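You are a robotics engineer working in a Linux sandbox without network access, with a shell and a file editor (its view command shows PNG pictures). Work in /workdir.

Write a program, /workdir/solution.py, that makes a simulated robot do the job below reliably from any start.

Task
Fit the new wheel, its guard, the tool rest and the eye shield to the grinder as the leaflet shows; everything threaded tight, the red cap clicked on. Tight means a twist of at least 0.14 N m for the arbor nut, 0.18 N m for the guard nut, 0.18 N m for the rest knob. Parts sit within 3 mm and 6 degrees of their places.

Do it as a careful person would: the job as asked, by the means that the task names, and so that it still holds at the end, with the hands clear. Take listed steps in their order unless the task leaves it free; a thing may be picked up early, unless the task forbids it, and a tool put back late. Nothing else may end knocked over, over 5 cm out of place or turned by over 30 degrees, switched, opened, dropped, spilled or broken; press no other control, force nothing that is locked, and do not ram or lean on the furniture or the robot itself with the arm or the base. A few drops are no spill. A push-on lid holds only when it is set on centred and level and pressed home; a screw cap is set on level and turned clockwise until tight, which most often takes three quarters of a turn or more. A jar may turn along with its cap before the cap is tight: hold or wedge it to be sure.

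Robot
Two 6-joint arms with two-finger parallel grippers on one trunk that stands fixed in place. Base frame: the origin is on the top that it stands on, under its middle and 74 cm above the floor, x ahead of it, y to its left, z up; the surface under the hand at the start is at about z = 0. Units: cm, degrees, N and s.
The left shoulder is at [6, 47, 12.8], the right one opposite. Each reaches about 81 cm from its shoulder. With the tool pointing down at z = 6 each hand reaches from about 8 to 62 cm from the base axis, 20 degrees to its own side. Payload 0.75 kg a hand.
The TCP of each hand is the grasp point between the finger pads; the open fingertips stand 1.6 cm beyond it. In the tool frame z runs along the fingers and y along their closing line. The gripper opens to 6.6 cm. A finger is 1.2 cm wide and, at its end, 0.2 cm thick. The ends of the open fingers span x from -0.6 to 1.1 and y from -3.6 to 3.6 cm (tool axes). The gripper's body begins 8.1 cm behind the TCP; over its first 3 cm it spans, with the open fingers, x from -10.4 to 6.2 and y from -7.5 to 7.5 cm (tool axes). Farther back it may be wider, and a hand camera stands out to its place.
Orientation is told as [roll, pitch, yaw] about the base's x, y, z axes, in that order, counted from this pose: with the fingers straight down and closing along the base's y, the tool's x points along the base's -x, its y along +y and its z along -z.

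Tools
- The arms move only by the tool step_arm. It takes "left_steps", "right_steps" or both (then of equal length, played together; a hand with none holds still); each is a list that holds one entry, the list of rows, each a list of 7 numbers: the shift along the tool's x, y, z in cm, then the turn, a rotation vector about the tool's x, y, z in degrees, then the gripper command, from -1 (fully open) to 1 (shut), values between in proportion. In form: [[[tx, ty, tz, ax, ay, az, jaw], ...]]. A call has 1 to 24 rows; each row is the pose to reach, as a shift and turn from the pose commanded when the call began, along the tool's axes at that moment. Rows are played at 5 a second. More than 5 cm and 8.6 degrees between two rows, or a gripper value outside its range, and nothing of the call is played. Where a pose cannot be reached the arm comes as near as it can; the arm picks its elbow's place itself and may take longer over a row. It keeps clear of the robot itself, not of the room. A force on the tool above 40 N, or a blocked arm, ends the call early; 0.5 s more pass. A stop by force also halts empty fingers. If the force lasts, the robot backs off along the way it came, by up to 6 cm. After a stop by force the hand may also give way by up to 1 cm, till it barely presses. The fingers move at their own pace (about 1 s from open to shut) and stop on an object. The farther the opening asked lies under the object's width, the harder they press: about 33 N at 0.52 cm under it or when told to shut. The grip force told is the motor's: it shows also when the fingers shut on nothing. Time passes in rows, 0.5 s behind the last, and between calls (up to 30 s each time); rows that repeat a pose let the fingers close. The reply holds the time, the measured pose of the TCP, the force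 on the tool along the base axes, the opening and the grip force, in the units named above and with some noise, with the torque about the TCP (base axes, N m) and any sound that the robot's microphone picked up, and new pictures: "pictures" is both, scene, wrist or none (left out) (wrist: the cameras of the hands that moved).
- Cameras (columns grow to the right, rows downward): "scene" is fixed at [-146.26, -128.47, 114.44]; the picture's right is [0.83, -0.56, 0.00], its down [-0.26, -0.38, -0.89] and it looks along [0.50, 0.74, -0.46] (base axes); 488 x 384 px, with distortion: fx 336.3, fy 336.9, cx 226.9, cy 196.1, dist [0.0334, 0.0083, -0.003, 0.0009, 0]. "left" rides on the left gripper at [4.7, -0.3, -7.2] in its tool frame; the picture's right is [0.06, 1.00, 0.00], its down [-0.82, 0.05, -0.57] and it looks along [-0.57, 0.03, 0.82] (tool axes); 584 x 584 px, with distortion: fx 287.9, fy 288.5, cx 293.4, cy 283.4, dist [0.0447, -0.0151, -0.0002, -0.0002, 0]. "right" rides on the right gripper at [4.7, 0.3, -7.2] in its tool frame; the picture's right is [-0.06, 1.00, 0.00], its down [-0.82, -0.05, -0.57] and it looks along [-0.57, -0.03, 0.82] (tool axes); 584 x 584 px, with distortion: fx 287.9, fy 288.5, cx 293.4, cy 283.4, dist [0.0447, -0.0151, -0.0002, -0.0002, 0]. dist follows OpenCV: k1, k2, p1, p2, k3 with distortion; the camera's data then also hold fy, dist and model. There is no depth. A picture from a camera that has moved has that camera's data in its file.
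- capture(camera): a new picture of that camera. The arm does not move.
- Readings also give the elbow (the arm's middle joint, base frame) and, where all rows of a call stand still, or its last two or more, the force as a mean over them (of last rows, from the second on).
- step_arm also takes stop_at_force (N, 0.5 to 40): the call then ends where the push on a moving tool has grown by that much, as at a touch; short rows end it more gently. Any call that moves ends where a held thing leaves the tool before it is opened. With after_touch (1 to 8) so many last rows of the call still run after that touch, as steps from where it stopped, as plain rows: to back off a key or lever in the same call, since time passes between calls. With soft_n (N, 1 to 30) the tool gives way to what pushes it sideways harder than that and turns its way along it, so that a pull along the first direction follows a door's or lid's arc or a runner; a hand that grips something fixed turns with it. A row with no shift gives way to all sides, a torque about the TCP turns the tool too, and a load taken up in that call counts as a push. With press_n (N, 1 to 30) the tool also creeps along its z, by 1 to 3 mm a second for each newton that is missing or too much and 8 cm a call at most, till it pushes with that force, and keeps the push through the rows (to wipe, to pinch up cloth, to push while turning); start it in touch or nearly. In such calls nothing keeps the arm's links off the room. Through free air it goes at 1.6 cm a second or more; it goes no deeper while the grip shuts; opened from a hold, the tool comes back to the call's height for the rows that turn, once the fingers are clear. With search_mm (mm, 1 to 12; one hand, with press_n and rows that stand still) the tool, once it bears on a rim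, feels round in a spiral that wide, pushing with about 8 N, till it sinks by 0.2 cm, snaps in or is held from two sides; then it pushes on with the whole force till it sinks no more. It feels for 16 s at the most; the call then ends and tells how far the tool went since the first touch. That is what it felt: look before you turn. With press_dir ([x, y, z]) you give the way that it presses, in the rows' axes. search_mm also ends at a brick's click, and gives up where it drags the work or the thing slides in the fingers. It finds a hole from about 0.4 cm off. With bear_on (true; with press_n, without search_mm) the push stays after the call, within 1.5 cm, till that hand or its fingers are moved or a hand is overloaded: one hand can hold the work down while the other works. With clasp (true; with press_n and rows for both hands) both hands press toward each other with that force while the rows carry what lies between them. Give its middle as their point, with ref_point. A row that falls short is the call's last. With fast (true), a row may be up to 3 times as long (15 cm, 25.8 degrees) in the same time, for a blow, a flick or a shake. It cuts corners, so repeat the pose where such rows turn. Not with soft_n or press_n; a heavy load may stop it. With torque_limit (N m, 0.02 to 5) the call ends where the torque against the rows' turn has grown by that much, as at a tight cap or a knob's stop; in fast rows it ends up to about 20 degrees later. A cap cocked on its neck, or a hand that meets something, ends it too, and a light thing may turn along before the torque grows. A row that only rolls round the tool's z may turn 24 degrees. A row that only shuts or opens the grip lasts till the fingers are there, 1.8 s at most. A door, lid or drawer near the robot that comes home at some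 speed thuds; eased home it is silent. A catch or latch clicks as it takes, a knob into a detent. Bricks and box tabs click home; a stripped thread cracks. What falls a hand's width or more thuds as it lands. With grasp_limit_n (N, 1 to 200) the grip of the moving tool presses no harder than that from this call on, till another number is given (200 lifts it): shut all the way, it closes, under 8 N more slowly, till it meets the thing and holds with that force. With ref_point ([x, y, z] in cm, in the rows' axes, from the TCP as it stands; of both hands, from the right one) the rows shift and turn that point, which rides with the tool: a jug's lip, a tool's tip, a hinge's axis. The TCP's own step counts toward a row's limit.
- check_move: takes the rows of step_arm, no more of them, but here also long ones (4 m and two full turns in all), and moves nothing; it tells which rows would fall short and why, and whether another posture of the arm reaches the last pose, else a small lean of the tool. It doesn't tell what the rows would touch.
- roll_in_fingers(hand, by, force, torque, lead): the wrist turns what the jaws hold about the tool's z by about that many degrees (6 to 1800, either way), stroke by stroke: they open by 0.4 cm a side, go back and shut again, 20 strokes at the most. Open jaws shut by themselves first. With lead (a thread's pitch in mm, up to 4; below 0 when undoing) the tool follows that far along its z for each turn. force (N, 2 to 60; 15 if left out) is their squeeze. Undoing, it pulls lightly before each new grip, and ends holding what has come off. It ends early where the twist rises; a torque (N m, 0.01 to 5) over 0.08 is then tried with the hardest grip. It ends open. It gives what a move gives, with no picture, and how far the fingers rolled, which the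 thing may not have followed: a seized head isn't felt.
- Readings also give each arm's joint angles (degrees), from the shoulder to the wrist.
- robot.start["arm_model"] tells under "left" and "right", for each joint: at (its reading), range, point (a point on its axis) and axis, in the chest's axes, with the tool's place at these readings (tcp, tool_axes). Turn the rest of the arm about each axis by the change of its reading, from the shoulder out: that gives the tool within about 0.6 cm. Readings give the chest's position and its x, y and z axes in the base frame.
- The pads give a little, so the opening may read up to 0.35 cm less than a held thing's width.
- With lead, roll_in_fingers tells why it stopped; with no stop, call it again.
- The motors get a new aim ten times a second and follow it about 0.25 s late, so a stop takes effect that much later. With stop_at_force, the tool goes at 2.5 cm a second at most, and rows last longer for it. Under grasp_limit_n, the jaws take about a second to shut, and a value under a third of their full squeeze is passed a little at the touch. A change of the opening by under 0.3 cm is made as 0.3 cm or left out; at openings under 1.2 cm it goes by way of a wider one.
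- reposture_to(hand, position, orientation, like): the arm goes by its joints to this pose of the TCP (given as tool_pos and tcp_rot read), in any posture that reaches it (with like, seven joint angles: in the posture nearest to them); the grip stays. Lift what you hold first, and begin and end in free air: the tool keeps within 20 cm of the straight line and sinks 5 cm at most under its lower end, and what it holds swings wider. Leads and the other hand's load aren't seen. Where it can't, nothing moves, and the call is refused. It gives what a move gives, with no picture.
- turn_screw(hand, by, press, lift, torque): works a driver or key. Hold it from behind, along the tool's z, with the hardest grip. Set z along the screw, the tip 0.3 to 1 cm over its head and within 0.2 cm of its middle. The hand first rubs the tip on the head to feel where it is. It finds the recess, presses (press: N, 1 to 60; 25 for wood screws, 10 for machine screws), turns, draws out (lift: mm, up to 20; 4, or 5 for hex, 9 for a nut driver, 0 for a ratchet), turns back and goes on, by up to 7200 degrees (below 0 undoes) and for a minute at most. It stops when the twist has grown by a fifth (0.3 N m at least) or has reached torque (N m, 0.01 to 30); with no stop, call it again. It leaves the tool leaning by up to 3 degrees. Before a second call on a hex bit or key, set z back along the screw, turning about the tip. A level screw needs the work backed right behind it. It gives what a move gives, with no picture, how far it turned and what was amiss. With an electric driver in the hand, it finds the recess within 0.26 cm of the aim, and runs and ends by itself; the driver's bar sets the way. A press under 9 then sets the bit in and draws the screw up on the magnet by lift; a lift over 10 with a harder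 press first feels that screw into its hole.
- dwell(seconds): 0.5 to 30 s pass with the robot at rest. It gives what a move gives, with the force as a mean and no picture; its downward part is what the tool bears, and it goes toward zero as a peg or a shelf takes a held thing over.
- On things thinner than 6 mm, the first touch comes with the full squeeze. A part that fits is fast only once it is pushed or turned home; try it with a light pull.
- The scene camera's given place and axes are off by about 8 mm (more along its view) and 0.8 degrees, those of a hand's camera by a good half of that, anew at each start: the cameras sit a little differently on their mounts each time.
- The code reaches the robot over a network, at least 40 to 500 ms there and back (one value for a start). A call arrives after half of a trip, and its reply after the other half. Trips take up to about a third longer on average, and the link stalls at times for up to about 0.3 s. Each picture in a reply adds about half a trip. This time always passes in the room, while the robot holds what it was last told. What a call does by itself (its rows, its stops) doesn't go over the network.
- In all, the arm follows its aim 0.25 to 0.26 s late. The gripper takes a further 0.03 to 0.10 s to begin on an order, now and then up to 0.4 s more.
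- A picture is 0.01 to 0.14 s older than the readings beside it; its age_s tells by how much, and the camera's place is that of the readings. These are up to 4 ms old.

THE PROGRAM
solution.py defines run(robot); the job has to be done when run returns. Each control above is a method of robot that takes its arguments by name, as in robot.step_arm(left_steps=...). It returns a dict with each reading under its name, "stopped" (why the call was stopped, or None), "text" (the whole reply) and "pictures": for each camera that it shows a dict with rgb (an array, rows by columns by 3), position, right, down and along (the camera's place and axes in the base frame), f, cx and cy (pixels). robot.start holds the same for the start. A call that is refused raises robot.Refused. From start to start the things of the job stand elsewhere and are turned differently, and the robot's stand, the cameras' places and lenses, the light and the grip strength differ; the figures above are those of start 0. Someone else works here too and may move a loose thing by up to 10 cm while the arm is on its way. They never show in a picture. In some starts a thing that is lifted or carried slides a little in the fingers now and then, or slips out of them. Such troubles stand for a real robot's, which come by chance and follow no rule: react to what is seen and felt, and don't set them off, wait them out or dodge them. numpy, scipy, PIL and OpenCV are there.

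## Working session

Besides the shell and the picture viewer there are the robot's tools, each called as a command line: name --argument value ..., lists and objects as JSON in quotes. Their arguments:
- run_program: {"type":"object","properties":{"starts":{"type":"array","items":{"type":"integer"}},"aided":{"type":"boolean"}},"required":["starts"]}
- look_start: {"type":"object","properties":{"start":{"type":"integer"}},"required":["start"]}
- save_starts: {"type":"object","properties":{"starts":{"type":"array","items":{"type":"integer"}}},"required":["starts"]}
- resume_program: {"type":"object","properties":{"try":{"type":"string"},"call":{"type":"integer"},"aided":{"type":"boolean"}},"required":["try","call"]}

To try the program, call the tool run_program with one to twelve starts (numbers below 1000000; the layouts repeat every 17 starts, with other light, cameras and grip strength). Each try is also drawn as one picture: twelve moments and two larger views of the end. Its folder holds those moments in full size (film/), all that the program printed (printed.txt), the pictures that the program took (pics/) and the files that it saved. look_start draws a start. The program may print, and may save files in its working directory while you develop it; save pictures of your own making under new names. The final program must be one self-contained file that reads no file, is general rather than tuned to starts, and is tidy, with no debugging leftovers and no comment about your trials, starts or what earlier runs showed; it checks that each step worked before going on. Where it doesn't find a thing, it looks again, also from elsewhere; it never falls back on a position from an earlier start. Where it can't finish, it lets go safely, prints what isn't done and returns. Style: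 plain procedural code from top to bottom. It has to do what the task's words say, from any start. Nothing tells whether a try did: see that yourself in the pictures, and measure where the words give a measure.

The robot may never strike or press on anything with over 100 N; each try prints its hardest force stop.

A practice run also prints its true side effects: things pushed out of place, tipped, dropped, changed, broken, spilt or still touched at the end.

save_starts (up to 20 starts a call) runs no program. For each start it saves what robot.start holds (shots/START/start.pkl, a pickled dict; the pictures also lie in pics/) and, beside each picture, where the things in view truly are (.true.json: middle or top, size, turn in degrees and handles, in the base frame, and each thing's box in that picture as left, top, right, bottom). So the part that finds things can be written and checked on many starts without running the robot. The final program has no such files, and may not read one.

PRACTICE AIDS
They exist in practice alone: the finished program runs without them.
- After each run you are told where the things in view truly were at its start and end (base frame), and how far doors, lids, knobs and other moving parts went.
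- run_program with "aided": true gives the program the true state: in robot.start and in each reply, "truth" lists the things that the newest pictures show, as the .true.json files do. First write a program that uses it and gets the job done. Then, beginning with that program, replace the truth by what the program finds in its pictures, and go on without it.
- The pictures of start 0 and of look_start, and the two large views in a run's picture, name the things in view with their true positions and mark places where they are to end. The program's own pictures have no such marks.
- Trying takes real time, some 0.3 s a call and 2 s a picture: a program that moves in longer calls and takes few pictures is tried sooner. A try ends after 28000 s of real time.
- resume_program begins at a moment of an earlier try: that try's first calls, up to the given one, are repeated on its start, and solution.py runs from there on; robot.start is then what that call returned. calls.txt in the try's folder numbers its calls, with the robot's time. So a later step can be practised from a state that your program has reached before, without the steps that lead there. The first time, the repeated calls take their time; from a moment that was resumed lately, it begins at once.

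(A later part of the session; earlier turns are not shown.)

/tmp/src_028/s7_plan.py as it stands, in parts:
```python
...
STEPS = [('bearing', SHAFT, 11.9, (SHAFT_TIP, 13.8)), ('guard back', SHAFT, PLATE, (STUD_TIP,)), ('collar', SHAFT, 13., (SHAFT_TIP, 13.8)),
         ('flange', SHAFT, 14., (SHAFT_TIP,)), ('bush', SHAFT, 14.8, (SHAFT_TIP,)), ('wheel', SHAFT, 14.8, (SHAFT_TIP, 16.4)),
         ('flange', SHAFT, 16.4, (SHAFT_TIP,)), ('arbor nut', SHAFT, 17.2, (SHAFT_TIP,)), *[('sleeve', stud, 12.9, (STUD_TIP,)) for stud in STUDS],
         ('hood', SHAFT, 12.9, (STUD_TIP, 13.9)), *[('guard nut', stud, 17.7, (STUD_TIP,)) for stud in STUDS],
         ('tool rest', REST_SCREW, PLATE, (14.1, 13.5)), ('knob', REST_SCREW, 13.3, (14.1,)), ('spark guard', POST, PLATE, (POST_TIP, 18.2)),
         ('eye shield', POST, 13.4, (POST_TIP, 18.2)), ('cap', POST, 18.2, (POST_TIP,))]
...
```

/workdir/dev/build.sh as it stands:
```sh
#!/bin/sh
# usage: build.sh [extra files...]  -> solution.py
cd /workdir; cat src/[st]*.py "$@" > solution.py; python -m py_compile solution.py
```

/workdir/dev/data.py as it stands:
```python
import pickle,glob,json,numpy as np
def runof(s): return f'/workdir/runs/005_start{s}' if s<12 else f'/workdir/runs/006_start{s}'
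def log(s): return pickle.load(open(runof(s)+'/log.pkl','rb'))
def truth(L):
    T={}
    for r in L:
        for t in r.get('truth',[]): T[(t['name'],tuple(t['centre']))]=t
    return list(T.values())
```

run_program --starts '[1100,1101,1102,1103,1104,1105,1106,1107,1108,1109,1110,1111]'

```text
start 1100: the program ran to its end; ended at 530 s after 127 calls; force stops 0; side effects: none; picture: runs/028_start1100/film.png
truly, at the start (base frame, cm): motor bearing middle [3.1, 31.0, 0.6], turned -67.0 degrees; guard back middle [42.2, 27.9, 0.7], turned 94.0 degrees; shaft collar middle [18.7, 35.3, 0.5], turned 80.0 degrees; wheel flange middle [29.0, 34.4, 0.4], turned 139.0 degrees; wheel flange middle [4.8, 13.1, 0.4], turned 156.0 degrees; new grinding wheel middle [38.3, 44.3, 3.8], turned -78.0 degrees; guard sleeve middle [40.9, -39.3, 2.3], turned 7.0 degrees; guard sleeve middle [43.0, -29.8, 2.3], turned -74.0 degrees; guard hood middle [34.2, -15.2, 3.1], turned -100.0 degrees; tool rest middle [17.3, 0.7, 2.6], turned -3.0 degrees; spark guard middle [8.8, 4.4, 2.1], turned -145.0 degrees; eye shield middle [27.6, 20.0, 2.4], turned 55.0 degrees; arbor nut middle [46.5, 12.8, 0.6], turned 157.0 degrees; guard nut middle [22.0, -13.3, 0.8], turned 146.0 degrees; guard nut middle [26.0, -33.1, 0.8], turned 52.0 degrees; guard nut middle [31.5, -46.9, 0.8], turned -73.0 degrees
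truly, at the end (base frame, cm): motor bearing middle [3.1, 31.0, 0.6], turned -67.0 degrees; guard back middle [42.2, 27.9, 0.7], turned 94.0 degrees; shaft collar middle [18.7, 35.3, 0.5], turned 80.0 degrees; wheel flange middle [29.0, 34.4, 0.4], turned 139.0 degrees; wheel flange middle [4.8, 13.1, 0.4], turned 156.0 degrees; new grinding wheel middle [38.3, 44.3, 3.8], turned -78.0 degrees; guard sleeve middle [11.0, -22.4, 2.3], turned 35.0 degrees; guard sleeve middle [40.9, -39.3, 2.3], turned 7.0 degrees; guard sleeve middle [43.0, -29.8, 2.3], turned -74.0 degrees; guard hood middle [34.2, -15.2, 3.1], turned -100.0 degrees; tool rest middle [17.3, 0.7, 2.6], turned -3.0 degrees; spark guard middle [8.8, 4.4, 2.1], turned -145.0 degrees; eye shield middle [27.6, 20.0, 2.4], turned 55.0 degrees; arbor nut middle [46.5, 12.8, 0.6], turned 157.0 degrees; guard nut middle [22.0, -13.3, 0.8], turned 146.0 degrees; guard nut middle [26.0, -33.1, 0.8], turned 52.0 degrees
Not done: bearing, guard back, collar, flange, bush, wheel, flange, arbor nut, sleeve, sleeve, sleeve, hood, guard nut, guard nut, guard nut, tool rest, knob, spark guard, eye shield, cap.

start 1101: the program ran to its end; ended at 2081 s after 643 calls; force stops 0; side effects: none; picture: runs/028_start1101/film.png
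truly, at the start (base frame, cm): motor bearing middle [29.1, 33.0, 0.6], turned -54.0 degrees; guard back middle [47.2, 19.7, 0.7], turned -31.0 degrees; shaft collar middle [25.5, -6.0, 0.5], turned 132.0 degrees; wheel flange middle [9.1, 27.1, 0.4], turned -61.0 degrees; wheel flange middle [17.0, 10.6, 0.4], turned -165.0 degrees; wheel bush middle [21.9, 4.8, 0.8], turned -173.0 degrees; new grinding wheel middle [36.0, 42.3, 3.8], turned -110.0 degrees; guard sleeve middle [23.4, -42.8, 2.3], turned 167.0 degrees; guard sleeve middle [41.6, -33.4, 2.3], turned 50.0 degrees; guard hood middle [28.4, -17.2, 3.1], turned -177.0 degrees; tool rest middle [24.6, -30.9, 2.6], turned 51.0 degrees; spark guard middle [13.5, -10.5, 2.1], turned -69.0 degrees; eye shield middle [23.4, 24.1, 2.4], turned -136.0 degrees; guard nut middle [26.6, 5.8, 0.8], turned 18.0 degrees; guard nut middle [10.3, -18.6, 0.8], turned 164.0 degrees; guard nut middle [22.8, 0.3, 0.8], turned -78.0 degrees
truly, at the end (base frame, cm): guard back middle [37.2, 3.0, 13.2], turned -90.0 degrees; new grinding wheel middle [35.2, 3.0, 15.5], turned -75.0 degrees; guard sleeve middle [31.9, -4.3, 15.0], turned 46.0 degrees; guard sleeve middle [31.9, 10.4, 15.0], turned 98.0 degrees; guard hood middle [37.1, 3.0, 15.9], turned -90.0 degrees; tool rest middle [26.6, -1.0, 15.1], turned -89.0 degrees; spark guard middle [28.2, 8.5, 14.6], turned -90.0 degrees; eye shield middle [25.1, 7.3, 15.7], turned -90.0 degrees; guard nut middle [31.9, -4.3, 18.4], turned -177.0 degrees; guard nut middle [43.4, 3.0, 18.4], turned -130.0 degrees; guard nut middle [31.9, 10.3, 18.4], turned 26.0 degrees; rest knob middle [25.9, -2.4, 14.5], turned 46.0 degrees; post cap middle [27.5, 9.2, 18.8], turned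 -55.0 degrees; wheel block middle [35.9, 42.3, 1.5], turned -111.0 degrees; peg board middle [31.8, -34.5, 1.4], turned -90.0 degrees; swivel head middle [35.0, 74.4, 3.3], turned -90.0 degrees
All parts are fitted.

start 1102: the program ran to its end; ended at 2164 s after 661 calls; force stops 0; side effects: none; picture: runs/028_start1102/film.png
truly, at the start (base frame, cm): motor bearing middle [25.0, -3.5, 0.6], turned 2.0 degrees; guard back middle [49.2, 11.7, 0.7], turned 44.0 degrees; wheel flange middle [13.4, 14.5, 0.4], turned -111.0 degrees; wheel flange middle [30.2, 44.8, 0.4], turned -124.0 degrees; new grinding wheel middle [43.8, 32.7, 3.8], turned -113.0 degrees; guard sleeve middle [27.9, -27.1, 2.3], turned -148.0 degrees; guard sleeve middle [23.0, -43.5, 2.3], turned 90.0 degrees; guard sleeve middle [29.0, -35.3, 2.3], turned -76.0 degrees; guard hood middle [40.4, -24.7, 3.1], turned -92.0 degrees; tool rest middle [26.8, -57.2, 2.6], turned 56.0 degrees; spark guard middle [23.7, -21.6, 2.1], turned -133.0 degrees; eye shield middle [26.4, 31.0, 2.4], turned 22.0 degrees; rest knob middle [37.8, -39.0, 1.3], turned 52.0 degrees; post cap middle [34.3, 5.7, 0.7], turned 171.0 degrees; swivel head middle [35.0, 64.5, 3.3], turned -90.0 degrees; wheel end leaflet middle [59.3, -35.2, 13.3], turned -89.0 degrees
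truly, at the end (base frame, cm): guard back middle [37.2, -7.0, 13.2], turned -90.0 degrees; new grinding wheel middle [35.3, -7.1, 15.5], turned 8.0 degrees; guard sleeve middle [31.9, -14.4, 15.0], turned 118.0 degrees; guard sleeve middle [31.8, 0.3, 15.0], turned -7.0 degrees; guard hood middle [37.2, -7.0, 15.9], turned -90.0 degrees; tool rest middle [26.7, -11.0, 15.1], turned -89.0 degrees; spark guard middle [28.2, -1.5, 14.6], turned -89.0 degrees; eye shield middle [25.2, -2.8, 15.7], turned -89.0 degrees; guard nut middle [31.9, -14.3, 18.4], turned -94.0 degrees; guard nut middle [31.9, 0.4, 18.4], turned 120.0 degrees; rest knob middle [25.9, -12.4, 14.5], turned 139.0 degrees; post cap middle [27.5, -0.8, 18.8], turned -83.0 degrees; peg board middle [31.8, -44.5, 1.4], turned -90.0 degrees; swivel head middle [35.0, 64.5, 3.3], turned -90.0 degrees; wheel block middle [43.8, 32.7, 1.5], turned -113.0 degrees; fork side middle [23.3, 74.7, 0.4], turned -90.0 degrees
All parts are fitted.

start 1103: the program ran to its end; ended at 2030 s after 659 calls; force stops 0; side effects: none; picture: runs/028_start1103/film.png
truly, at the start (base frame, cm): motor bearing middle [35.7, 25.2, 0.6], turned 110.0 degrees; guard back middle [52.6, 18.9, 0.7], turned -158.0 degrees; shaft collar middle [22.1, -13.6, 0.5], turned 162.0 degrees; wheel flange middle [16.1, 37.7, 0.4], turned 88.0 degrees; wheel flange middle [8.0, 9.1, 0.4], turned -12.0 degrees; wheel bush middle [34.5, 12.1, 0.8], turned 178.0 degrees; new grinding wheel middle [28.1, 27.3, 3.8], turned -92.0 degrees; guard sleeve middle [20.8, -7.3, 2.3], turned 105.0 degrees; guard sleeve middle [36.6, -49.1, 2.3], turned -153.0 degrees; guard sleeve middle [44.8, -35.2, 2.3], turned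 -93.0 degrees; guard hood middle [44.1, -20.4, 3.1], turned -90.0 degrees; tool rest middle [46.8, -46.9, 2.6], turned 66.0 degrees; spark guard middle [16.1, -8.4, 2.1], turned 104.0 degrees; eye shield middle [3.5, 19.5, 2.4], turned -94.0 degrees; guard nut middle [15.0, -27.9, 0.8], turned -15.0 degrees; guard nut middle [28.5, -37.3, 0.8], turned 20.0 degrees
truly, at the end (base frame, cm): guard back middle [42.2, -2.0, 13.2], turned -90.0 degrees; new grinding wheel middle [40.2, -2.0, 15.5], turned -21.0 degrees; guard sleeve middle [36.9, 5.4, 15.0], turned 140.0 degrees; guard sleeve middle [36.9, -9.4, 15.0], turned -110.0 degrees; guard hood middle [42.2, -1.9, 15.9], turned -90.0 degrees; tool rest middle [31.6, -6.0, 15.1], turned -90.0 degrees; spark guard middle [33.2, 3.5, 14.6], turned -90.0 degrees; eye shield middle [30.1, 2.3, 15.7], turned -90.0 degrees; guard nut middle [36.9, -9.3, 18.4], turned -75.0 degrees; guard nut middle [36.9, 5.4, 18.4], turned 100.0 degrees; rest knob middle [30.9, -7.4, 14.5], turned 0.0 degrees; post cap middle [32.5, 4.2, 18.8], turned 58.0 degrees; peg board middle [36.8, -39.5, 1.4], turned -90.0 degrees; wheel block middle [28.1, 27.3, 1.5], turned -92.0 degrees; swivel head middle [40.0, 69.5, 3.3], turned -90.0 degrees
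All parts are fitted.

start 1104: the program ran to its end; ended at 2220 s after 744 calls; force stops 0; side effects: none; picture: runs/028_start1104/film.png
truly, at the start (base frame, cm): motor bearing middle [13.4, -13.3, 0.6], turned 128.0 degrees; guard back middle [56.2, 12.6, 0.7], turned -89.0 degrees; shaft collar middle [28.3, -11.3, 0.5], turned 50.0 degrees; wheel flange middle [55.2, 29.0, 0.4], turned -58.0 degrees; wheel flange middle [26.7, 39.1, 0.4], turned -97.0 degrees; new grinding wheel middle [36.2, 35.1, 3.8], turned -85.0 degrees; guard sleeve middle [36.3, -47.1, 2.3], turned -40.0 degrees; guard sleeve middle [18.2, -33.1, 2.3], turned -78.0 degrees; guard hood middle [45.2, -21.9, 3.1], turned -89.0 degrees; tool rest middle [6.7, -28.6, 2.6], turned 5.0 degrees; spark guard middle [25.8, -3.6, 2.1], turned -82.0 degrees; eye shield middle [21.6, 30.6, 2.4], turned -41.0 degrees; arbor nut middle [28.4, 19.3, 0.6], turned -65.0 degrees; guard nut middle [23.5, -29.0, 0.8], turned -111.0 degrees; guard nut middle [31.2, 7.4, 0.8], turned 50.0 degrees; guard nut middle [33.6, -23.5, 0.8], turned 14.0 degrees
truly, at the end (base frame, cm): guard back middle [42.2, -2.1, 13.2], turned -90.0 degrees; wheel flange middle [40.2, -2.0, 16.7], turned -33.0 degrees; new grinding wheel middle [40.3, -2.1, 15.5], turned -84.0 degrees; guard sleeve middle [36.9, -9.4, 15.0], turned 165.0 degrees; guard sleeve middle [36.9, 5.3, 15.0], turned 49.0 degrees; guard hood middle [42.2, -2.0, 15.9], turned -90.0 degrees; tool rest middle [31.6, -6.0, 15.1], turned -90.0 degrees; spark guard middle [33.2, 3.5, 14.6], turned -90.0 degrees; eye shield middle [30.1, 2.3, 15.7], turned -90.0 degrees; guard nut middle [48.4, -2.0, 18.4], turned -132.0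 degrees; guard nut middle [36.9, -9.3, 18.4], turned 169.0 degrees; guard nut middle [36.9, 5.3, 18.4], turned 32.0 degrees; rest knob middle [30.9, -7.4, 14.5], turned 53.0 degrees; post cap middle [32.5, 4.2, 18.8], turned 77.0 degrees; peg board middle [36.8, -39.5, 1.4], turned -90.0 degrees; wheel block middle [36.2, 35.2, 1.5], turned -85.0 degrees
All parts are fitted.

start 1105: the program ran to its end; ended at 1999 s after 664 calls; force stops 0; side effects: none; picture: runs/028_start1105/film.png
truly, at the start (base frame, cm): motor bearing middle [11.0, 31.2, 0.6], turned -14.0 degrees; guard back middle [43.6, 15.4, 0.7], turned -164.0 degrees; shaft collar middle [40.6, 32.4, 0.5], turned -14.0 degrees; wheel flange middle [62.3, 29.7, 0.4], turned -133.0 degrees; wheel flange middle [26.5, -2.1, 0.4], turned -116.0 degrees; wheel bush middle [29.3, -15.0, 0.8], turned 111.0 degrees; new grinding wheel middle [25.9, 23.5, 3.8], turned -127.0 degrees; guard sleeve middle [41.0, -34.6, 2.3], turned 60.0 degrees; guard sleeve middle [19.5, -25.2, 2.3], turned -26.0 degrees; guard hood middle [44.9, -22.1, 3.1], turned -91.0 degrees; tool rest middle [22.8, -15.1, 2.6], turned -92.0 degrees; spark guard middle [42.5, -40.0, 2.1], turned 72.0 degrees; eye shield middle [26.8, 44.2, 2.4], turned 16.0 degrees; arbor nut middle [49.9, 1.3, 0.6], turned -168.0 degrees; guard nut middle [27.8, -22.1, 0.8], turned 156.0 degrees; guard nut middle [26.2, 5.5, 0.8], turned -110.0 degrees
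truly, at the end (base frame, cm): guard back middle [42.2, -2.1, 13.2], turned -90.0 degrees; wheel flange middle [40.3, -2.0, 16.7], turned 173.0 degrees; new grinding wheel middle [40.2, -2.1, 15.5], turned -51.0 degrees; guard sleeve middle [48.4, -1.9, 15.0], turned 113.0 degrees; guard sleeve middle [36.9, 5.4, 15.0], turned 54.0 degrees; guard sleeve middle [36.9, -9.3, 15.0], turned 26.0 degrees; guard hood middle [42.2, -2.0, 15.9], turned -90.0 degrees; tool rest middle [31.6, -6.0, 15.1], turned -88.0 degrees; spark guard middle [33.2, 3.5, 14.6], turned -90.0 degrees; eye shield middle [30.1, 2.4, 15.7], turned -93.0 degrees; guard nut middle [36.9, -9.3, 18.4], turned -67.0 degrees; guard nut middle [36.9, 5.3, 18.4], turned -27.0 degrees; guard nut middle [48.4, -2.0, 18.4], turned 31.0 degrees; rest knob middle [30.9, -7.4, 14.5], turned -38.0 degrees; post cap middle [32.5, 4.2, 18.8], turned 159.0 degrees; peg board middle [36.8, -39.5, 1.4], turned -90.0 degrees
All parts are fitted.

start 1106: the program ran to its end; ended at 2146 s after 641 calls; force stops 0; side effects: none; picture: runs/028_start1106/film.png
truly, at the start (base frame, cm): motor bearing middle [21.0, 16.9, 0.6], turned -34.0 degrees; guard back middle [54.8, -9.0, 0.7], turned 126.0 degrees; shaft collar middle [37.8, -7.0, 0.5], turned -57.0 degrees; wheel flange middle [32.1, 3.6, 0.4], turned 97.0 degrees; wheel flange middle [34.3, 15.6, 0.4], turned -145.0 degrees; wheel bush middle [23.3, -20.7, 0.8], turned 78.0 degrees; new grinding wheel middle [49.3, 13.2, 3.8], turned -113.0 degrees; guard sleeve middle [43.5, -71.1, 2.3], turned -9.0 degrees; guard sleeve middle [20.7, -56.3, 2.3], turned -179.0 degrees; guard sleeve middle [28.2, -45.9, 2.3], turned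 173.0 degrees; guard hood middle [45.7, -43.5, 3.1], turned -90.0 degrees; tool rest middle [8.0, -33.1, 2.6], turned -176.0 degrees; spark guard middle [29.9, -62.3, 2.1], turned 146.0 degrees; eye shield middle [17.7, -12.7, 2.4], turned -26.0 degrees; arbor nut middle [25.2, -32.6, 0.6], turned -69.0 degrees; guard nut middle [32.9, -43.2, 0.8], turned -89.0 degrees
truly, at the end (base frame, cm): guard back middle [42.1, -22.0, 13.2], turned -90.0 degrees; wheel flange middle [40.3, -21.9, 16.7], turned 160.0 degrees; new grinding wheel middle [40.3, -21.9, 15.5], turned -124.0 degrees; guard sleeve middle [36.9, -14.6, 15.0], turned 29.0 degrees; guard sleeve middle [36.9, -29.3, 15.0], turned -99.0 degrees; guard hood middle [42.2, -21.9, 15.9], turned -90.0 degrees; tool rest middle [31.7, -26.0, 15.1], turned -92.0 degrees; spark guard middle [33.2, -16.5, 14.6], turned -90.0 degrees; eye shield middle [30.1, -17.7, 15.7], turned -91.0 degrees; guard nut middle [48.4, -22.0, 18.4], turned -19.0 degrees; guard nut middle [36.9, -14.6, 18.4], turned 1.0 degrees; guard nut middle [36.9, -29.3, 18.4], turned 179.0 degrees; post cap middle [32.5, -15.8, 18.8], turned 104.0 degrees; swivel head middle [40.0, 49.5, 3.3], turned -90.0 degrees; fork side middle [28.3, 59.7, 0.4], turned -90.0 degrees; peg board middle [36.8, -59.5, 1.4], turned -90.0 degrees
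All parts are fitted.

start 1107: the program ran to its end; ended at 1967 s after 630 calls; force stops 0; side effects: none; picture: runs/028_start1107/film.png
truly, at the start (base frame, cm): motor bearing middle [22.1, 38.1, 0.6], turned 20.0 degrees; guard back middle [38.2, 23.5, 0.7], turned -90.0 degrees; wheel flange middle [46.1, 50.4, 0.4], turned 73.0 degrees; wheel flange middle [20.8, 23.0, 0.4], turned -117.0 degrees; wheel bush middle [44.4, 7.9, 0.8], turned 132.0 degrees; new grinding wheel middle [32.2, 39.4, 3.8], turned -79.0 degrees; guard sleeve middle [29.9, -26.6, 2.3], turned -136.0 degrees; guard sleeve middle [22.4, -40.4, 2.3], turned 14.0 degrees; guard hood middle [36.7, -15.2, 3.1], turned -92.0 degrees; tool rest middle [41.5, -41.2, 2.6], turned -93.0 degrees; spark guard middle [20.6, 0.9, 2.1], turned -15.0 degrees; eye shield middle [56.4, 27.2, 2.4], turned 17.0 degrees; arbor nut middle [50.6, 6.0, 0.6], turned -43.0 degrees; guard nut middle [25.1, -6.1, 0.8], turned 72.0 degrees; guard nut middle [16.7, -15.8, 0.8], turned 23.0 degrees; rest knob middle [41.6, -31.7, 1.3], turned 7.0 degrees
truly, at the end (base frame, cm): guard back middle [37.2, 3.0, 13.2], turned -90.0 degrees; new grinding wheel middle [35.2, 3.1, 15.5], turned -33.0 degrees; guard sleeve middle [43.4, 3.0, 15.0], turned 161.0 degrees; guard sleeve middle [31.9, 10.4, 15.0], turned 122.0 degrees; guard hood middle [37.1, 3.0, 15.9], turned -90.0 degrees; tool rest middle [26.7, -1.0, 15.1], turned -88.0 degrees; spark guard middle [28.2, 8.5, 14.6], turned -90.0 degrees; eye shield middle [25.1, 7.3, 15.7], turned -91.0 degrees; guard nut middle [31.9, 10.3, 18.4], turned 125.0 degrees; guard nut middle [31.9, -4.3, 18.4], turned 103.0 degrees;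 guard nut middle [43.4, 3.0, 18.4], turned 130.0 degrees; rest knob middle [25.9, -2.4, 14.5], turned 48.0 degrees; post cap middle [27.5, 9.2, 18.8], turned -37.0 degrees; wheel block middle [32.1, 39.4, 1.5], turned -79.0 degrees; peg board middle [31.8, -34.5, 1.4], turned -90.0 degrees; swivel head middle [35.0, 74.4, 3.3], turned -90.0 degrees
All parts are fitted.

start 1108: the program ran to its end; ended at 2458 s after 738 calls; force stops 0; side effects: none; picture: runs/028_start1108/film.png
truly, at the start (base frame, cm): motor bearing middle [16.4, 9.9, 0.6], turned -94.0 degrees; guard back middle [40.7, 17.5, 0.7], turned -125.0 degrees; wheel flange middle [23.7, 16.8, 0.4], turned 15.0 degrees; wheel flange middle [4.1, 15.4, 0.4], turned 25.0 degrees; new grinding wheel middle [52.1, 36.1, 3.8], turned -102.0 degrees; guard sleeve middle [23.7, -36.9, 2.3], turned 81.0 degrees; guard sleeve middle [39.4, -45.9, 3.5], turned 52.0 degrees; guard sleeve middle [33.9, -48.0, 2.3], turned -64.0 degrees; guard hood middle [44.9, -23.0, 3.1], turned -89.0 degrees; tool rest middle [25.7, -21.7, 2.6], turned 107.0 degrees; spark guard middle [27.4, -51.9, 2.1], turned -154.0 degrees; eye shield middle [20.8, 33.0, 2.4], turned 31.0 degrees; guard nut middle [30.7, -13.6, 0.8], turned -11.0 degrees; guard nut middle [31.8, -32.3, 0.8], turned -54.0 degrees; guard nut middle [51.1, -37.3, 0.8], turned 163.0 degrees; peg board middle [40.4, -40.6, 1.4], turned -109.0 degrees
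truly, at the end (base frame, cm): guard back middle [42.2, -2.0, 13.2], turned -90.0 degrees; new grinding wheel middle [40.3, -2.1, 15.5], turned -137.0 degrees; guard sleeve middle [48.5, -1.9, 15.0], turned 23.0 degrees; guard sleeve middle [36.8, 5.3, 15.0], turned -41.0 degrees; guard hood middle [42.2, -2.0, 15.9], turned -90.0 degrees; tool rest middle [31.7, -6.0, 15.1], turned -89.0 degrees; spark guard middle [33.3, 3.5, 14.6], turned -89.0 degrees; eye shield middle [30.1, 2.3, 15.7], turned -91.0 degrees; guard nut middle [36.9, 5.4, 18.4], turned 80.0 degrees; guard nut middle [36.9, -9.3, 18.4], turned 89.0 degrees; post cap middle [32.5, 4.2, 18.8], turned -131.0 degrees; peg board middle [40.4, -40.6, 1.4], turned -109.0 degrees; wheel block middle [52.1, 36.1, 1.5], turned -102.0 degrees; swivel head middle [40.0, 69.5, 3.3], turned -90.0 degrees
All parts are fitted.

start 1109: the program ran to its end; ended at 2152 s after 711 calls; force stops 0; side effects: none; picture: runs/028_start1109/film.png
truly, at the start (base frame, cm): motor bearing middle [15.1, -3.0, 0.6], turned 95.0 degrees; guard back middle [55.5, 17.4, 0.7], turned -82.0 degrees; shaft collar middle [27.2, -19.0, 0.5], turned 71.0 degrees; wheel flange middle [37.2, 8.8, 0.4], turned 42.0 degrees; wheel flange middle [29.3, 5.2, 0.4], turned -19.0 degrees; new grinding wheel middle [33.4, 25.6, 3.8], turned -57.0 degrees; guard sleeve middle [32.5, -17.2, 2.3], turned 92.0 degrees; guard sleeve middle [39.8, -50.4, 2.3], turned 16.0 degrees; guard sleeve middle [35.7, -22.1, 2.3], turned -134.0 degrees; guard hood middle [45.7, -23.5, 3.1], turned -90.0 degrees; tool rest middle [25.8, -27.6, 2.6], turned 23.0 degrees; spark guard middle [28.9, -11.8, 2.1], turned -118.0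 degrees; eye shield middle [8.2, 26.7, 2.4], turned 125.0 degrees; arbor nut middle [20.7, 19.1, 0.6], turned -70.0 degrees; guard nut middle [15.5, -33.7, 0.8], turned 103.0 degrees; guard nut middle [47.1, -35.4, 0.8], turned -138.0 degrees
truly, at the end (base frame, cm): guard back middle [42.2, -2.1, 13.2], turned -90.0 degrees; wheel flange middle [40.3, -2.0, 16.7], turned 10.0 degrees; new grinding wheel middle [40.4, -2.0, 15.5], turned 129.0 degrees; guard sleeve middle [36.9, 5.4, 15.0], turned 49.0 degrees; guard hood middle [42.2, -2.0, 15.9], turned -90.0 degrees; tool rest middle [31.7, -6.0, 15.1], turned -88.0 degrees; spark guard middle [33.2, 3.5, 14.6], turned -90.0 degrees; eye shield middle [30.1, 2.3, 15.7], turned -92.0 degrees; guard nut middle [36.9, 5.3, 18.4], turned 69.0 degrees; guard nut middle [36.9, -9.3, 18.4], turned -136.0 degrees; guard nut middle [48.4, -2.0, 18.4], turned -113.0 degrees; post cap middle [32.5, 4.2, 18.8], turned -42.0 degrees; peg board middle [36.8, -39.5, 1.4], turned -90.0 degrees; wheel block middle [33.4, 25.6, 1.5], turned -57.0 degrees; swivel head middle [40.0, 69.4, 3.3], turned -90.0 degrees
All parts are fitted.

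start 1110: the program ran to its end; ended at 2149 s after 712 calls; force stops 0; side effects: none; picture: runs/028_start1110/film.png
truly, at the start (base frame, cm): motor bearing middle [11.7, 28.8, 0.6], turned 152.0 degrees; guard back middle [47.5, 24.5, 0.7], turned -5.0 degrees; shaft collar middle [47.3, 11.7, 0.5], turned 35.0 degrees; wheel flange middle [25.0, 19.9, 0.4], turned 146.0 degrees; wheel flange middle [33.4, 18.0, 0.4], turned -3.0 degrees; wheel bush middle [26.6, 5.8, 0.8], turned -100.0 degrees; new grinding wheel middle [45.2, 42.5, 3.8], turned -86.0 degrees; guard sleeve middle [27.1, -21.1, 2.3], turned -5.0 degrees; guard sleeve middle [25.6, -38.5, 2.3], turned -131.0 degrees; guard sleeve middle [24.3, -24.2, 2.3], turned 106.0 degrees; guard hood middle [38.2, -16.6, 3.1], turned -97.0 degrees; tool rest middle [12.9, -27.1, 2.6], turned -62.0 degrees; spark guard middle [19.7, -18.2, 2.1], turned 142.0 degrees; eye shield middle [23.2, 40.0, 2.4], turned -56.0 degrees; arbor nut middle [24.0, -6.2, 0.6], turned 67.0 degrees; guard nut middle [39.7, 12.1, 0.8], turned -47.0 degrees
truly, at the end (base frame, cm): guard back middle [37.1, 3.0, 13.2], turned -90.0 degrees; new grinding wheel middle [35.2, 3.0, 15.5], turned -48.0 degrees; guard sleeve middle [31.9, -4.3, 15.0], turned 173.0 degrees; guard sleeve middle [31.9, 10.4, 15.0], turned 50.0 degrees; guard hood middle [37.2, 3.0, 15.9], turned -90.0 degrees; tool rest middle [26.6, -1.0, 15.1], turned -87.0 degrees; spark guard middle [28.2, 8.5, 14.6], turned -89.0 degrees; eye shield middle [25.1, 7.3, 15.7], turned -90.0 degrees; guard nut middle [31.9, -4.3, 18.4], turned 65.0 degrees; guard nut middle [31.9, 10.4, 18.4], turned 3.0 degrees; rest knob middle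 [25.9, -2.4, 14.5], turned -38.0 degrees; post cap middle [27.5, 9.2, 18.8], turned -158.0 degrees; peg board middle [31.8, -34.5, 1.4], turned -90.0 degrees; wheel block middle [45.2, 42.5, 1.5], turned -86.0 degrees; swivel head middle [35.0, 74.5, 3.3], turned -90.0 degrees
All parts are fitted.

start 1111: the program ran to its end; ended at 2316 s after 670 calls; force stops 0; side effects: none; picture: runs/028_start1111/film.png
truly, at the start (base frame, cm): motor bearing middle [24.1, 5.9, 0.6], turned -21.0 degrees; guard back middle [47.3, 20.2, 0.7], turned 163.0 degrees; wheel flange middle [8.2, 8.5, 0.4], turned -135.0 degrees; wheel flange middle [33.0, 14.4, 0.4], turned 178.0 degrees; new grinding wheel middle [30.1, 41.5, 3.8], turned -105.0 degrees; guard sleeve middle [36.4, -46.0, 2.3], turned 84.0 degrees; guard hood middle [40.2, -17.6, 3.1], turned -89.0 degrees; tool rest middle [19.7, -17.3, 2.6], turned 131.0 degrees; spark guard middle [29.0, -46.4, 2.1], turned 114.0 degrees; arbor nut middle [18.0, 4.8, 0.6], turned -107.0 degrees; guard nut middle [27.2, 12.4, 0.8], turned 78.0 degrees; guard nut middle [49.6, 0.0, 0.8], turned -19.0 degrees; rest knob middle [44.8, -31.7, 1.3], turned -131.0 degrees; post cap middle [22.2, 18.7, 0.7], turned 154.0 degrees; wheel block middle [30.1, 41.5, 1.5], turned -105.0 degrees; peg board middle [31.8, -34.5, 1.4], turned -90.0 degrees
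truly, at the end (base frame, cm): guard back middle [37.2, 3.0, 13.2], turned -90.0 degrees; new grinding wheel middle [35.2, 3.0, 15.5], turned -69.0 degrees; guard sleeve middle [31.9, 10.4, 15.0], turned 73.0 degrees; guard sleeve middle [31.9, -4.3, 15.0], turned -144.0 degrees; guard hood middle [37.1, 3.0, 15.9], turned -90.0 degrees; tool rest middle [26.7, -1.0, 15.1], turned -90.0 degrees; spark guard middle [28.2, 8.5, 14.6], turned -90.0 degrees; eye shield middle [25.2, 7.3, 15.7], turned -90.0 degrees; guard nut middle [31.9, -4.3, 18.4], turned -174.0 degrees; guard nut middle [31.9, 10.3, 18.4], turned 155.0 degrees; rest knob middle [25.9, -2.4, 14.5], turned -40.0 degrees; post cap middle [27.5, 9.2, 18.8], turned 167.0 degrees; wheel block middle [30.1, 41.5, 1.5], turned -105.0 degrees; peg board middle [31.8, -34.5, 1.4], turned -90.0 degrees; swivel head middle [35.0, 74.4, 3.3], turned -90.0 degrees
All parts are fitted.
```

```bash
cd /workdir && cat runs/028_start1100/calls.txt | awk '{print $1,$2,$3,$4,$5,$6,$7,$8}' | head -130 | cut -c1-70 | awk 'NR%1==0' | paste - - | head -70; cat > /tmp/short.py <<'E'
del STEPS[1:]
E
sh dev/build.sh dev/dbg.py /tmp/short.py
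```

```text
1 0.8 s reposture_to    	2 1.6 s reposture_to    
3 5.0 s step_arm    	4 9.7 s step_arm    
5 12.6 s step_arm    	6 16.1 s step_arm    
7 19.4 s step_arm    	8 24.1 s step_arm    
9 27.4 s step_arm    	10 32.2 s step_arm    
11 35.1 s step_arm    	12 38.6 s step_arm    
13 41.9 s step_arm    	14 46.7 s step_arm    
15 78.9 s step_arm    	16 83.2 s step_arm    
17 86.4 s step_arm    	18 91.1 s step_arm    
19 94.1 s step_arm    	20 97.6 s step_arm    
21 100.9 s step_arm    	22 105.7 s step_arm    
23 109.0 s step_arm    	24 113.7 s step_arm    
25 116.7 s step_arm    	26 120.2 s step_arm    
27 123.6 s step_arm    	28 128.3 s step_arm    
29 140.8 s step_arm    	30 144.0 s step_arm    
31 147.7 s step_arm    	32 151.7 s step_arm    
33 156.1 s step_arm    	34 161.5 s step_arm    
35 162.5 s step_arm    	36 165.6 s step_arm    
37 168.6 s step_arm    	38 175.3 s step_arm    
39 181.0 s step_arm    	40 182.4 s step_arm    
41 188.1 s step_arm    	42 190.1 s step_arm    
43 195.8 s step_arm    	44 197.2 s step_arm    
45 204.0 s step_arm    	46 204.8 s reposture_to    
47 210.4 s step_arm    	48 213.4 s step_arm    
49 214.9 s step_arm    	50 220.0 s step_arm    
51 223.1 s step_arm    	52 226.2 s step_arm    
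53 233.3 s step_arm    	54 234.3 s step_arm    
55 237.5 s step_arm    	56 242.2 s step_arm    
57 245.1 s step_arm    	58 248.7 s step_arm    
59 252.0 s step_arm    	60 256.7 s step_arm    
61 260.0 s step_arm    	62 264.9 s step_arm    
63 267.8 s step_arm    	64 271.4 s step_arm    
65 274.7 s step_arm    	66 279.4 s step_arm    
67 289.7 s step_arm    	68 292.8 s step_arm    
69 295.9 s step_arm    	70 301.4 s step_arm    
71 304.8 s step_arm    	72 310.7 s step_arm    
73 314.4 s step_arm    	74 318.6 s step_arm    
75 323.2 s step_arm    	76 328.6 s step_arm    
77 329.9 s step_arm    	78 332.9 s step_arm    
79 336.0 s step_arm    	80 343.5 s step_arm    
81 349.1 s step_arm    	82 350.1 s step_arm    
83 355.9 s step_arm    	84 357.1 s step_arm    
85 362.8 s step_arm    	86 364.2 s step_arm    
87 371.9 s step_arm    	88 373.3 s step_arm    
89 378.8 s step_arm    	90 381.4 s step_arm    
91 384.5 s step_arm    	92 390.7 s step_arm    
93 393.7 s step_arm    	94 398.4 s step_arm    
95 402.8 s step_arm    	96 406.0 s step_arm    
97 409.1 s step_arm    	98 412.2 s step_arm    
99 416.6 s step_arm    	100 422.0 s step_arm    
101 423.6 s step_arm    	102 426.7 s step_arm    
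103 429.9 s step_arm    	104 436.8 s step_arm    
105 442.4 s step_arm    	106 445.4 s step_arm    
107 448.7 s step_arm    	108 456.9 s step_arm    
109 458.3 s step_arm    	110 463.9 s step_arm    
111 467.2 s step_arm    	112 472.8 s step_arm    
113 474.6 s step_arm    	114 480.2 s step_arm    
115 483.3 s step_arm    	116 486.4 s step_arm    
117 490.8 s step_arm    	118 493.9 s step_arm    
119 497.0 s step_arm    	120 501.2 s step_arm    
121 503.4 s step_arm    	122 507.3 s step_arm    
123 512.8 s step_arm    	124 518.4 s step_arm    
125 521.5 s step_arm    	126 526.2 s step_arm    
127 530.2 s step_arm    	
```

run_program --starts '[1100]'

```text
start 1100: the program ran to its end; ended at 324 s after 76 calls; force stops 0; side effects: none; picture: runs/029_start1100/film.png
truly, at the start (base frame, cm): motor bearing middle [3.1, 31.0, 0.6], turned -67.0 degrees; guard back middle [42.2, 27.9, 0.7], turned 94.0 degrees; shaft collar middle [18.7, 35.3, 0.5], turned 80.0 degrees; wheel flange middle [29.0, 34.4, 0.4], turned 139.0 degrees; wheel flange middle [4.8, 13.1, 0.4], turned 156.0 degrees; new grinding wheel middle [38.3, 44.3, 3.8], turned -78.0 degrees; guard sleeve middle [40.9, -39.3, 2.3], turned 7.0 degrees; guard sleeve middle [43.0, -29.8, 2.3], turned -74.0 degrees; guard hood middle [34.2, -15.2, 3.1], turned -100.0 degrees; tool rest middle [17.3, 0.7, 2.6], turned -3.0 degrees; spark guard middle [8.8, 4.4, 2.1], turned -145.0 degrees; eye shield middle [27.6, 20.0, 2.4], turned 55.0 degrees; arbor nut middle [46.5, 12.8, 0.6], turned 157.0 degrees; guard nut middle [22.0, -13.3, 0.8], turned 146.0 degrees; guard nut middle [26.0, -33.1, 0.8], turned 52.0 degrees; guard nut middle [31.5, -46.9, 0.8], turned -73.0 degrees
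truly, at the end (base frame, cm): motor bearing middle [3.1, 31.0, 0.6], turned -67.0 degrees; guard back middle [42.2, 27.9, 0.7], turned 94.0 degrees; shaft collar middle [18.7, 35.3, 0.5], turned 80.0 degrees; wheel flange middle [29.0, 34.4, 0.4], turned 139.0 degrees; wheel flange middle [4.8, 13.1, 0.4], turned 156.0 degrees; new grinding wheel middle [38.3, 44.3, 3.8], turned -78.0 degrees; guard sleeve middle [11.0, -22.4, 2.3], turned 35.0 degrees; guard sleeve middle [40.9, -39.3, 2.3], turned 7.0 degrees; guard sleeve middle [43.0, -29.8, 2.3], turned -74.0 degrees; guard hood middle [34.2, -15.2, 3.1], turned -100.0 degrees; tool rest middle [17.3, 0.7, 2.6], turned -3.0 degrees; spark guard middle [8.8, 4.4, 2.1], turned -145.0 degrees; eye shield middle [27.6, 20.0, 2.4], turned 55.0 degrees; guard nut middle [22.0, -13.3, 0.8], turned 146.0 degrees; guard nut middle [26.0, -33.1, 0.8], turned 52.0 degrees; guard nut middle [31.5, -46.9, 0.8], turned -73.0 degrees
Not done: bearing.
```

```bash
cd /workdir && cp /tmp/final_028.py solution.py && cut -c1-250 runs/029_start1100/out.txt; ls runs/029_start1100; cat dev/load.py
```

```text
16 missing ['bearing', 'flange'] 139
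28 search bearing [0. 0. 0.] 24 [(0.46, '[35.86 40.24  0.  ] l0.0 y0'), (0.26, '[35.03 40.87  1.93] l93.7 y152')] true 
33 search bearing [35.86 40.24  0.56] 3 [(0.39, '[39.99 41.39 -0.  ] l0.0 y0'), (0.37, '[37.13 40.61  0.  ] l0.0 y0'), (0.32, '[34.59 39.39 -0.  ] l0.0 y-0')] true 
36 search bearing [55.  0.  0.] 2 [] true 
41 search bearing [ 6. 22.  0.] 3 [(0.26, '[-4.46  1.86  1.77] l96.5 y83'), (0.25, '[-3.77  3.1   1.74] l92.8 y64'), (0.18, '[-11.83   1.08  -0.  ] l0.0 y0')] true 
47 search bearing [  6. -22.   0.] 3 [(0.28, '[-12.43 -38.18   0.  ] l0.0 y0'), (0.26, '[-12.51 -36.62   0.  ] l0.0 y-0'), (0.26, '[-12.42 -26.16  -0.  ] l0.0 y-0')] true 
50 search bearing [ 54. -30.   0.] 3 [] true 
54 search bearing [54. 30.  0.] 3 [(0.31, '[42.61 43.67  0.  ] l0.0 y-0'), (0.27, '[43.36 45.04  1.85] l98.3 y-65')] true 
59 search bearing [ 20. -64.   0.] 3 [(0.53, '[ 17.39 -55.84   1.73] l95.4 y3'), (0.53, '[ 16.72 -55.81   1.74] l95.2 y2'), (0.51, '[ 14.39 -55.83   1.57] l94.7 y1')] true 
64 search bearing [ 17.38 -55.29   1.67] 3 [(0.35, '[ 10.48 -60.26  -0.  ] l0.0 y0'), (0.32, '[ 13.68 -62.47   0.  ] l0.0 y0'), (0.29, '[ 23.27 -61.57   1.77] l87.9 y97')] true 
67 search bearing [ 42. -62.   0.] 3 [(0.61, '[ 30.39 -55.96   1.59] l90.4 y0'), (0.32, '[ 39.61 -56.47   0.  ] l0.0 y0'), (0.3, '[ 21.29 -56.62  -0.  ] l0.0 y0')] true 
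71 search bearing [ 30.39 -55.4    1.58] 3 [(0.44, '[ 38.21 -55.8    1.72] l96.0 y4'), (0.43, '[ 34.47 -55.75   1.71] l96.6 y2'), (0.39, '[ 24.01 -56.03   1.5 ] l92.3 y1')] true 
75 search bearing [26. 48.  0.] 3 [(0.27, '[34.16 41.33 -0.  ] l0.0 y-0'), (0.23, '[34.29 40.65  1.86] l97.6 y161'), (0.21, '[33.27 42.01  1.75] l95.2 y122')] true 
76 END 0 ['bearing'] 405
calls.pkl
calls.txt
end.pkl
film
film.png
out.txt
pics
printed.txt
scene028.pkl
scene033.pkl
scene036.pkl
scene041.pkl
scene047.pkl
scene050.pkl
scene054.pkl
scene059.pkl
scene064.pkl
scene067.pkl
scene071.pkl
scene075.pkl
search028.pkl
search033.pkl
search036.pkl
search041.pkl
search047.pkl
search050.pkl
search054.pkl
search059.pkl
search064.pkl
search067.pkl
search071.pkl
search075.pkl
solution.py
state.pkl
survey.pkl
import sys,glob,pickle,time
sys.path.insert(0,'/workdir/dev')
for _f in sorted(glob.glob('/workdir/src/[st]*.py')): exec(compile(open(_f).read(),_f,'exec'))
np.set_printoptions(precision=2,suppress=True,linewidth=200)
from data import log as loadlog, runof
from mont import mont
TRUTH=pickle.load(open('/workdir/dev/truth.pkl','rb'))
def views_of(L,tags=None):
    V=[]; last=None
    for i,r in enumerate(L):
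        if 'left_joint angles' in r: last=r
        for h in HANDS:
            if h in r['pictures'] and (tags is None or r['tag'] in tags):
                v=make_view(h,read_joints(last,h),float(last[h+'_gripper_width']),r['pictures'][h]); v['tag']=r['tag']; v['i']=i; V.append(v)
    return V
def bgr(v): return v['rgb'][...,::-1].copy()
def usecal(s): calibration.update(pickle.load(open(f'/workdir/dev/cal{s}.pkl','rb')))
def zoom(v,box,k,gamma=.6,grid=20,draw=None):
    im=bgr(v) if isinstance(v,dict) else v
    x0,y0,x1,y1=[int(b) for b in box]
    im=cv2.warpAffine(im,np.float32([[k,0,-x0*k+(k-1)/2],[0,k,-y0*k+(k-1)/2]]),(int((x1-x0)*k),int((y1-y0)*k)),flags=cv2.INTER_CUBIC)
    im=(255*(im/255.)**gamma).astype(np.uint8)
    f=lambda p:(np.asarray(p,float)-[x0,y0])*k+(k-1)/2
    if grid:
        for x in range(-(-x0//grid)*grid,x1,grid):
            for y in range(-(-y0//grid)*grid,y1,grid): cv2.circle(im,tuple(int(round(c)) for c in f((x,y))),1,(0,255,0),-1)
            cv2.putText(im,str(x),(int(f((x,0))[0])-12,10),0,.35,(0,255,0),1)
        for y in range(-(-y0//grid)*grid,y1,grid): cv2.putText(im,str(y),(0,int(f((0,y))[1])+4),0,.35,(0,255,0),1)
    for pts,col in draw or []:
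        for p in f(np.reshape(pts,(-1,2))):
            if 0<=p[0]<im.shape[1]-1 and 0<=p[1]<im.shape[0]-1: cv2.circle(im,(int(p[0]*16),int(p[1]*16)),10,col,-1,cv2.LINE_AA,4)
    return im
def tri(obs):
    A=np.zeros((3,3)); b=np.zeros(3)
    for v,uv in obs:
        d=v['pose'][1]@local_rays(v,[uv])[0]; d/=norm(d); P=np.eye(3)-np.outer(d,d); A+=P; b+=P@v['pose'][0]
    X=np.linalg.solve(A,b); return X,np.array([norm(project(v,X)-uv) for v,uv in obs]).round(1)
def overlay(v,things,box=None,k=2,others=(),gamma=.7,grid=0,spacing=3,size=None):
    p,t=visible_edges(v,things,others,spacing); px=project(v,p)
    if box is None:
        if not len(px): px=np.array([[292.,292]])
        c=(px.min(0)+px.max(0))/2; r=(px.max(0)-px.min(0)).max()/2*1.15+6; box=(c[0]-r,c[1]-r,c[0]+r,c[1]+r)
    if size: k=size/(int(box[2])-int(box[0]))
    im=zoom(v,box,k,gamma,grid,[(px,(0,255,0))])
    return im
def parfit(build,p0,views,free=None,viewspread=None,iters=(3,2,1.5,1.5,1.5),sd=.15,others=()):
    """build(p)->things; fits dict p (keys in free) with optional per-view camera corrections"""
    p=dict(p0); keys=list(free or p)
    def allpts(p): 
        T=build(p); return np.vstack([o+m['edges'][:,:3]@R.T for m,(o,R) in T]),T
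    from scipy.spatial import cKDTree
    for reach in iters:
        P,T=allpts(p); D=[]
        for k in keys:
            for e in (1e-5,-1e-5,1e-7):
                Q,_=allpts({**p,k:p[k]+e})
                if Q.shape==P.shape: D.append((Q-P)/e); break
            else: D.append(np.zeros_like(P)); print('topology',k)
        D=np.stack(D,-1); tree=cKDTree(P); n=len(keys); N=n+6*len(views); rows=[]
        for i,v in enumerate(views):
            pts,tg=visible_edges(v,T,others,2.5)
            if not len(pts): continue
            px,nr=edge_normals(v,pts,tg); S=np.einsum('ni,nik->nk',nr,pixel_slopes(v,pts,v['pose'][0])); J=np.zeros((len(pts),N))
            J[:,:n]=np.einsum('ni,nik->nk',S[:,:3],D[tree.query(pts)[1]]); J[:,n+6*i:n+6*i+6]=-S
            rows.append((J,*edge_peaks(v,px,nr,reach+1)))
        J,O,W=[np.vstack(c) for c in zip(*rows)]
        pri=np.r_[[sd*(20 if k.startswith(('yaw','a_')) else 1) for k in keys],np.tile(viewspread if viewspread is not None else [1e-4]*6,len(views))]
        so=np.r_[np.zeros(n),np.concatenate([pose_error(v['pose'],v.setdefault('pose0',v['pose'])) for v in views])]; x=np.zeros(N)
        for blur in np.maximum(np.array([.6,.6,.45,.45,.35,.35])*reach,.6):
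            m=O-(J@x)[:,None]; sh=W*np.exp(-.5*(m/blur)**2); ag=sh.max(1).mean(); sh/=sh.sum(1,keepdims=True)+.25
            A=J.T@(J*sh.sum(1)[:,None])/(2*blur)**2+np.diag(1/pri**2); x+=np.linalg.solve(A,J.T@(sh*m).sum(1)/(2*blur)**2-(so+x)/pri**2)
        for i,k in enumerate(keys): p[k]+=x[i]
        for i,v in enumerate(views): v['pose']=moved(v['pose'],x[n+6*i:n+6*i+6])
    s=np.sqrt(np.diag(np.linalg.inv(A)))
    print('agree',round(ag,3),' '.join(f'{k}={p[k]:.2f}'+(f'(?{s[i]:.2f})' if s[i]>.04 and not k.startswith(('yaw','a_')) else '') for i,k in enumerate(keys)))
    return p
NAME={'guard back':'guard back','shaft collar':'collar','wheel flange':'flange','wheel bush':'bush','new grinding wheel':'wheel','guard sleeve':'sleeve','guard hood':'hood','tool rest':'tool rest','spark guard':'spark guard','eye shield':'eye shield','arbor nut':'arbor nut','guard nut':'guard nut','peg board':'peg board','post cap':'cap','rest knob':'knob','motor bearing':'bearing','wheel block':'block'}
def true_parts(T):
    out=[]
    for t in T:
        n=NAME.get(t['name'])
        if n:
            m=SHAPES[n]; R=rot_z(t['yaw']+90); c=(m['low']+m['high'])/2
            out.append((n,(np.array([*(np.array(t['centre'])-R@c)[:2],t['foot_top_z'][0]]),R)))
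    return out
import os
ALIGN=pickle.load(open('/workdir/dev/align.pkl','rb')) if os.path.exists('/workdir/dev/align.pkl') else {}
GP=pickle.load(open('/workdir/dev/gp.pkl','rb')); LP=pickle.load(open('/workdir/dev/lp.pkl','rb'))
def aligned(s): return [(n,compose(ALIGN[s],p)) for n,p in true_parts(TRUTH[s])]
import json
def restore(f):
    d=pickle.load(open(f,'rb')); calibration.update(d['cal']); table_tone.update(d['tone']); arms.update(d['arms']); scene.update(d['scene']); scene['fixed']=ROBOT+[(globals()[n],p) for n,p in d['scene']['fixed']]
def picview(run,name,reply):
    j=json.load(open(f'/workdir/runs/{run}/pics/{name}.json')); j['rgb']=cv2.imread(f'/workdir/runs/{run}/pics/{name}.png')[...,::-1].copy(); h=name.split('_')[1]
    return make_view(h,read_joints(reply,h),float(reply[h+'_gripper_width']),j)
def say(*a): print(*a)
def keepviews(*a,**k): pass
def shots(*a,**k): pass
def truth(*a): return ''
def forces(*a): return ''
LADDER=False; CALLS=[]
def pp(pose,rel=None):
    if rel is not None: return f'{pose[0]-rel[0]} rot {vec_of(pose[1]@rel[1].T).round(1)}'
    return f'{pose[0]} l{lean_of(pose):.1f} y{yaw_of(pose):.0f}'
def searched(*a): pass
```

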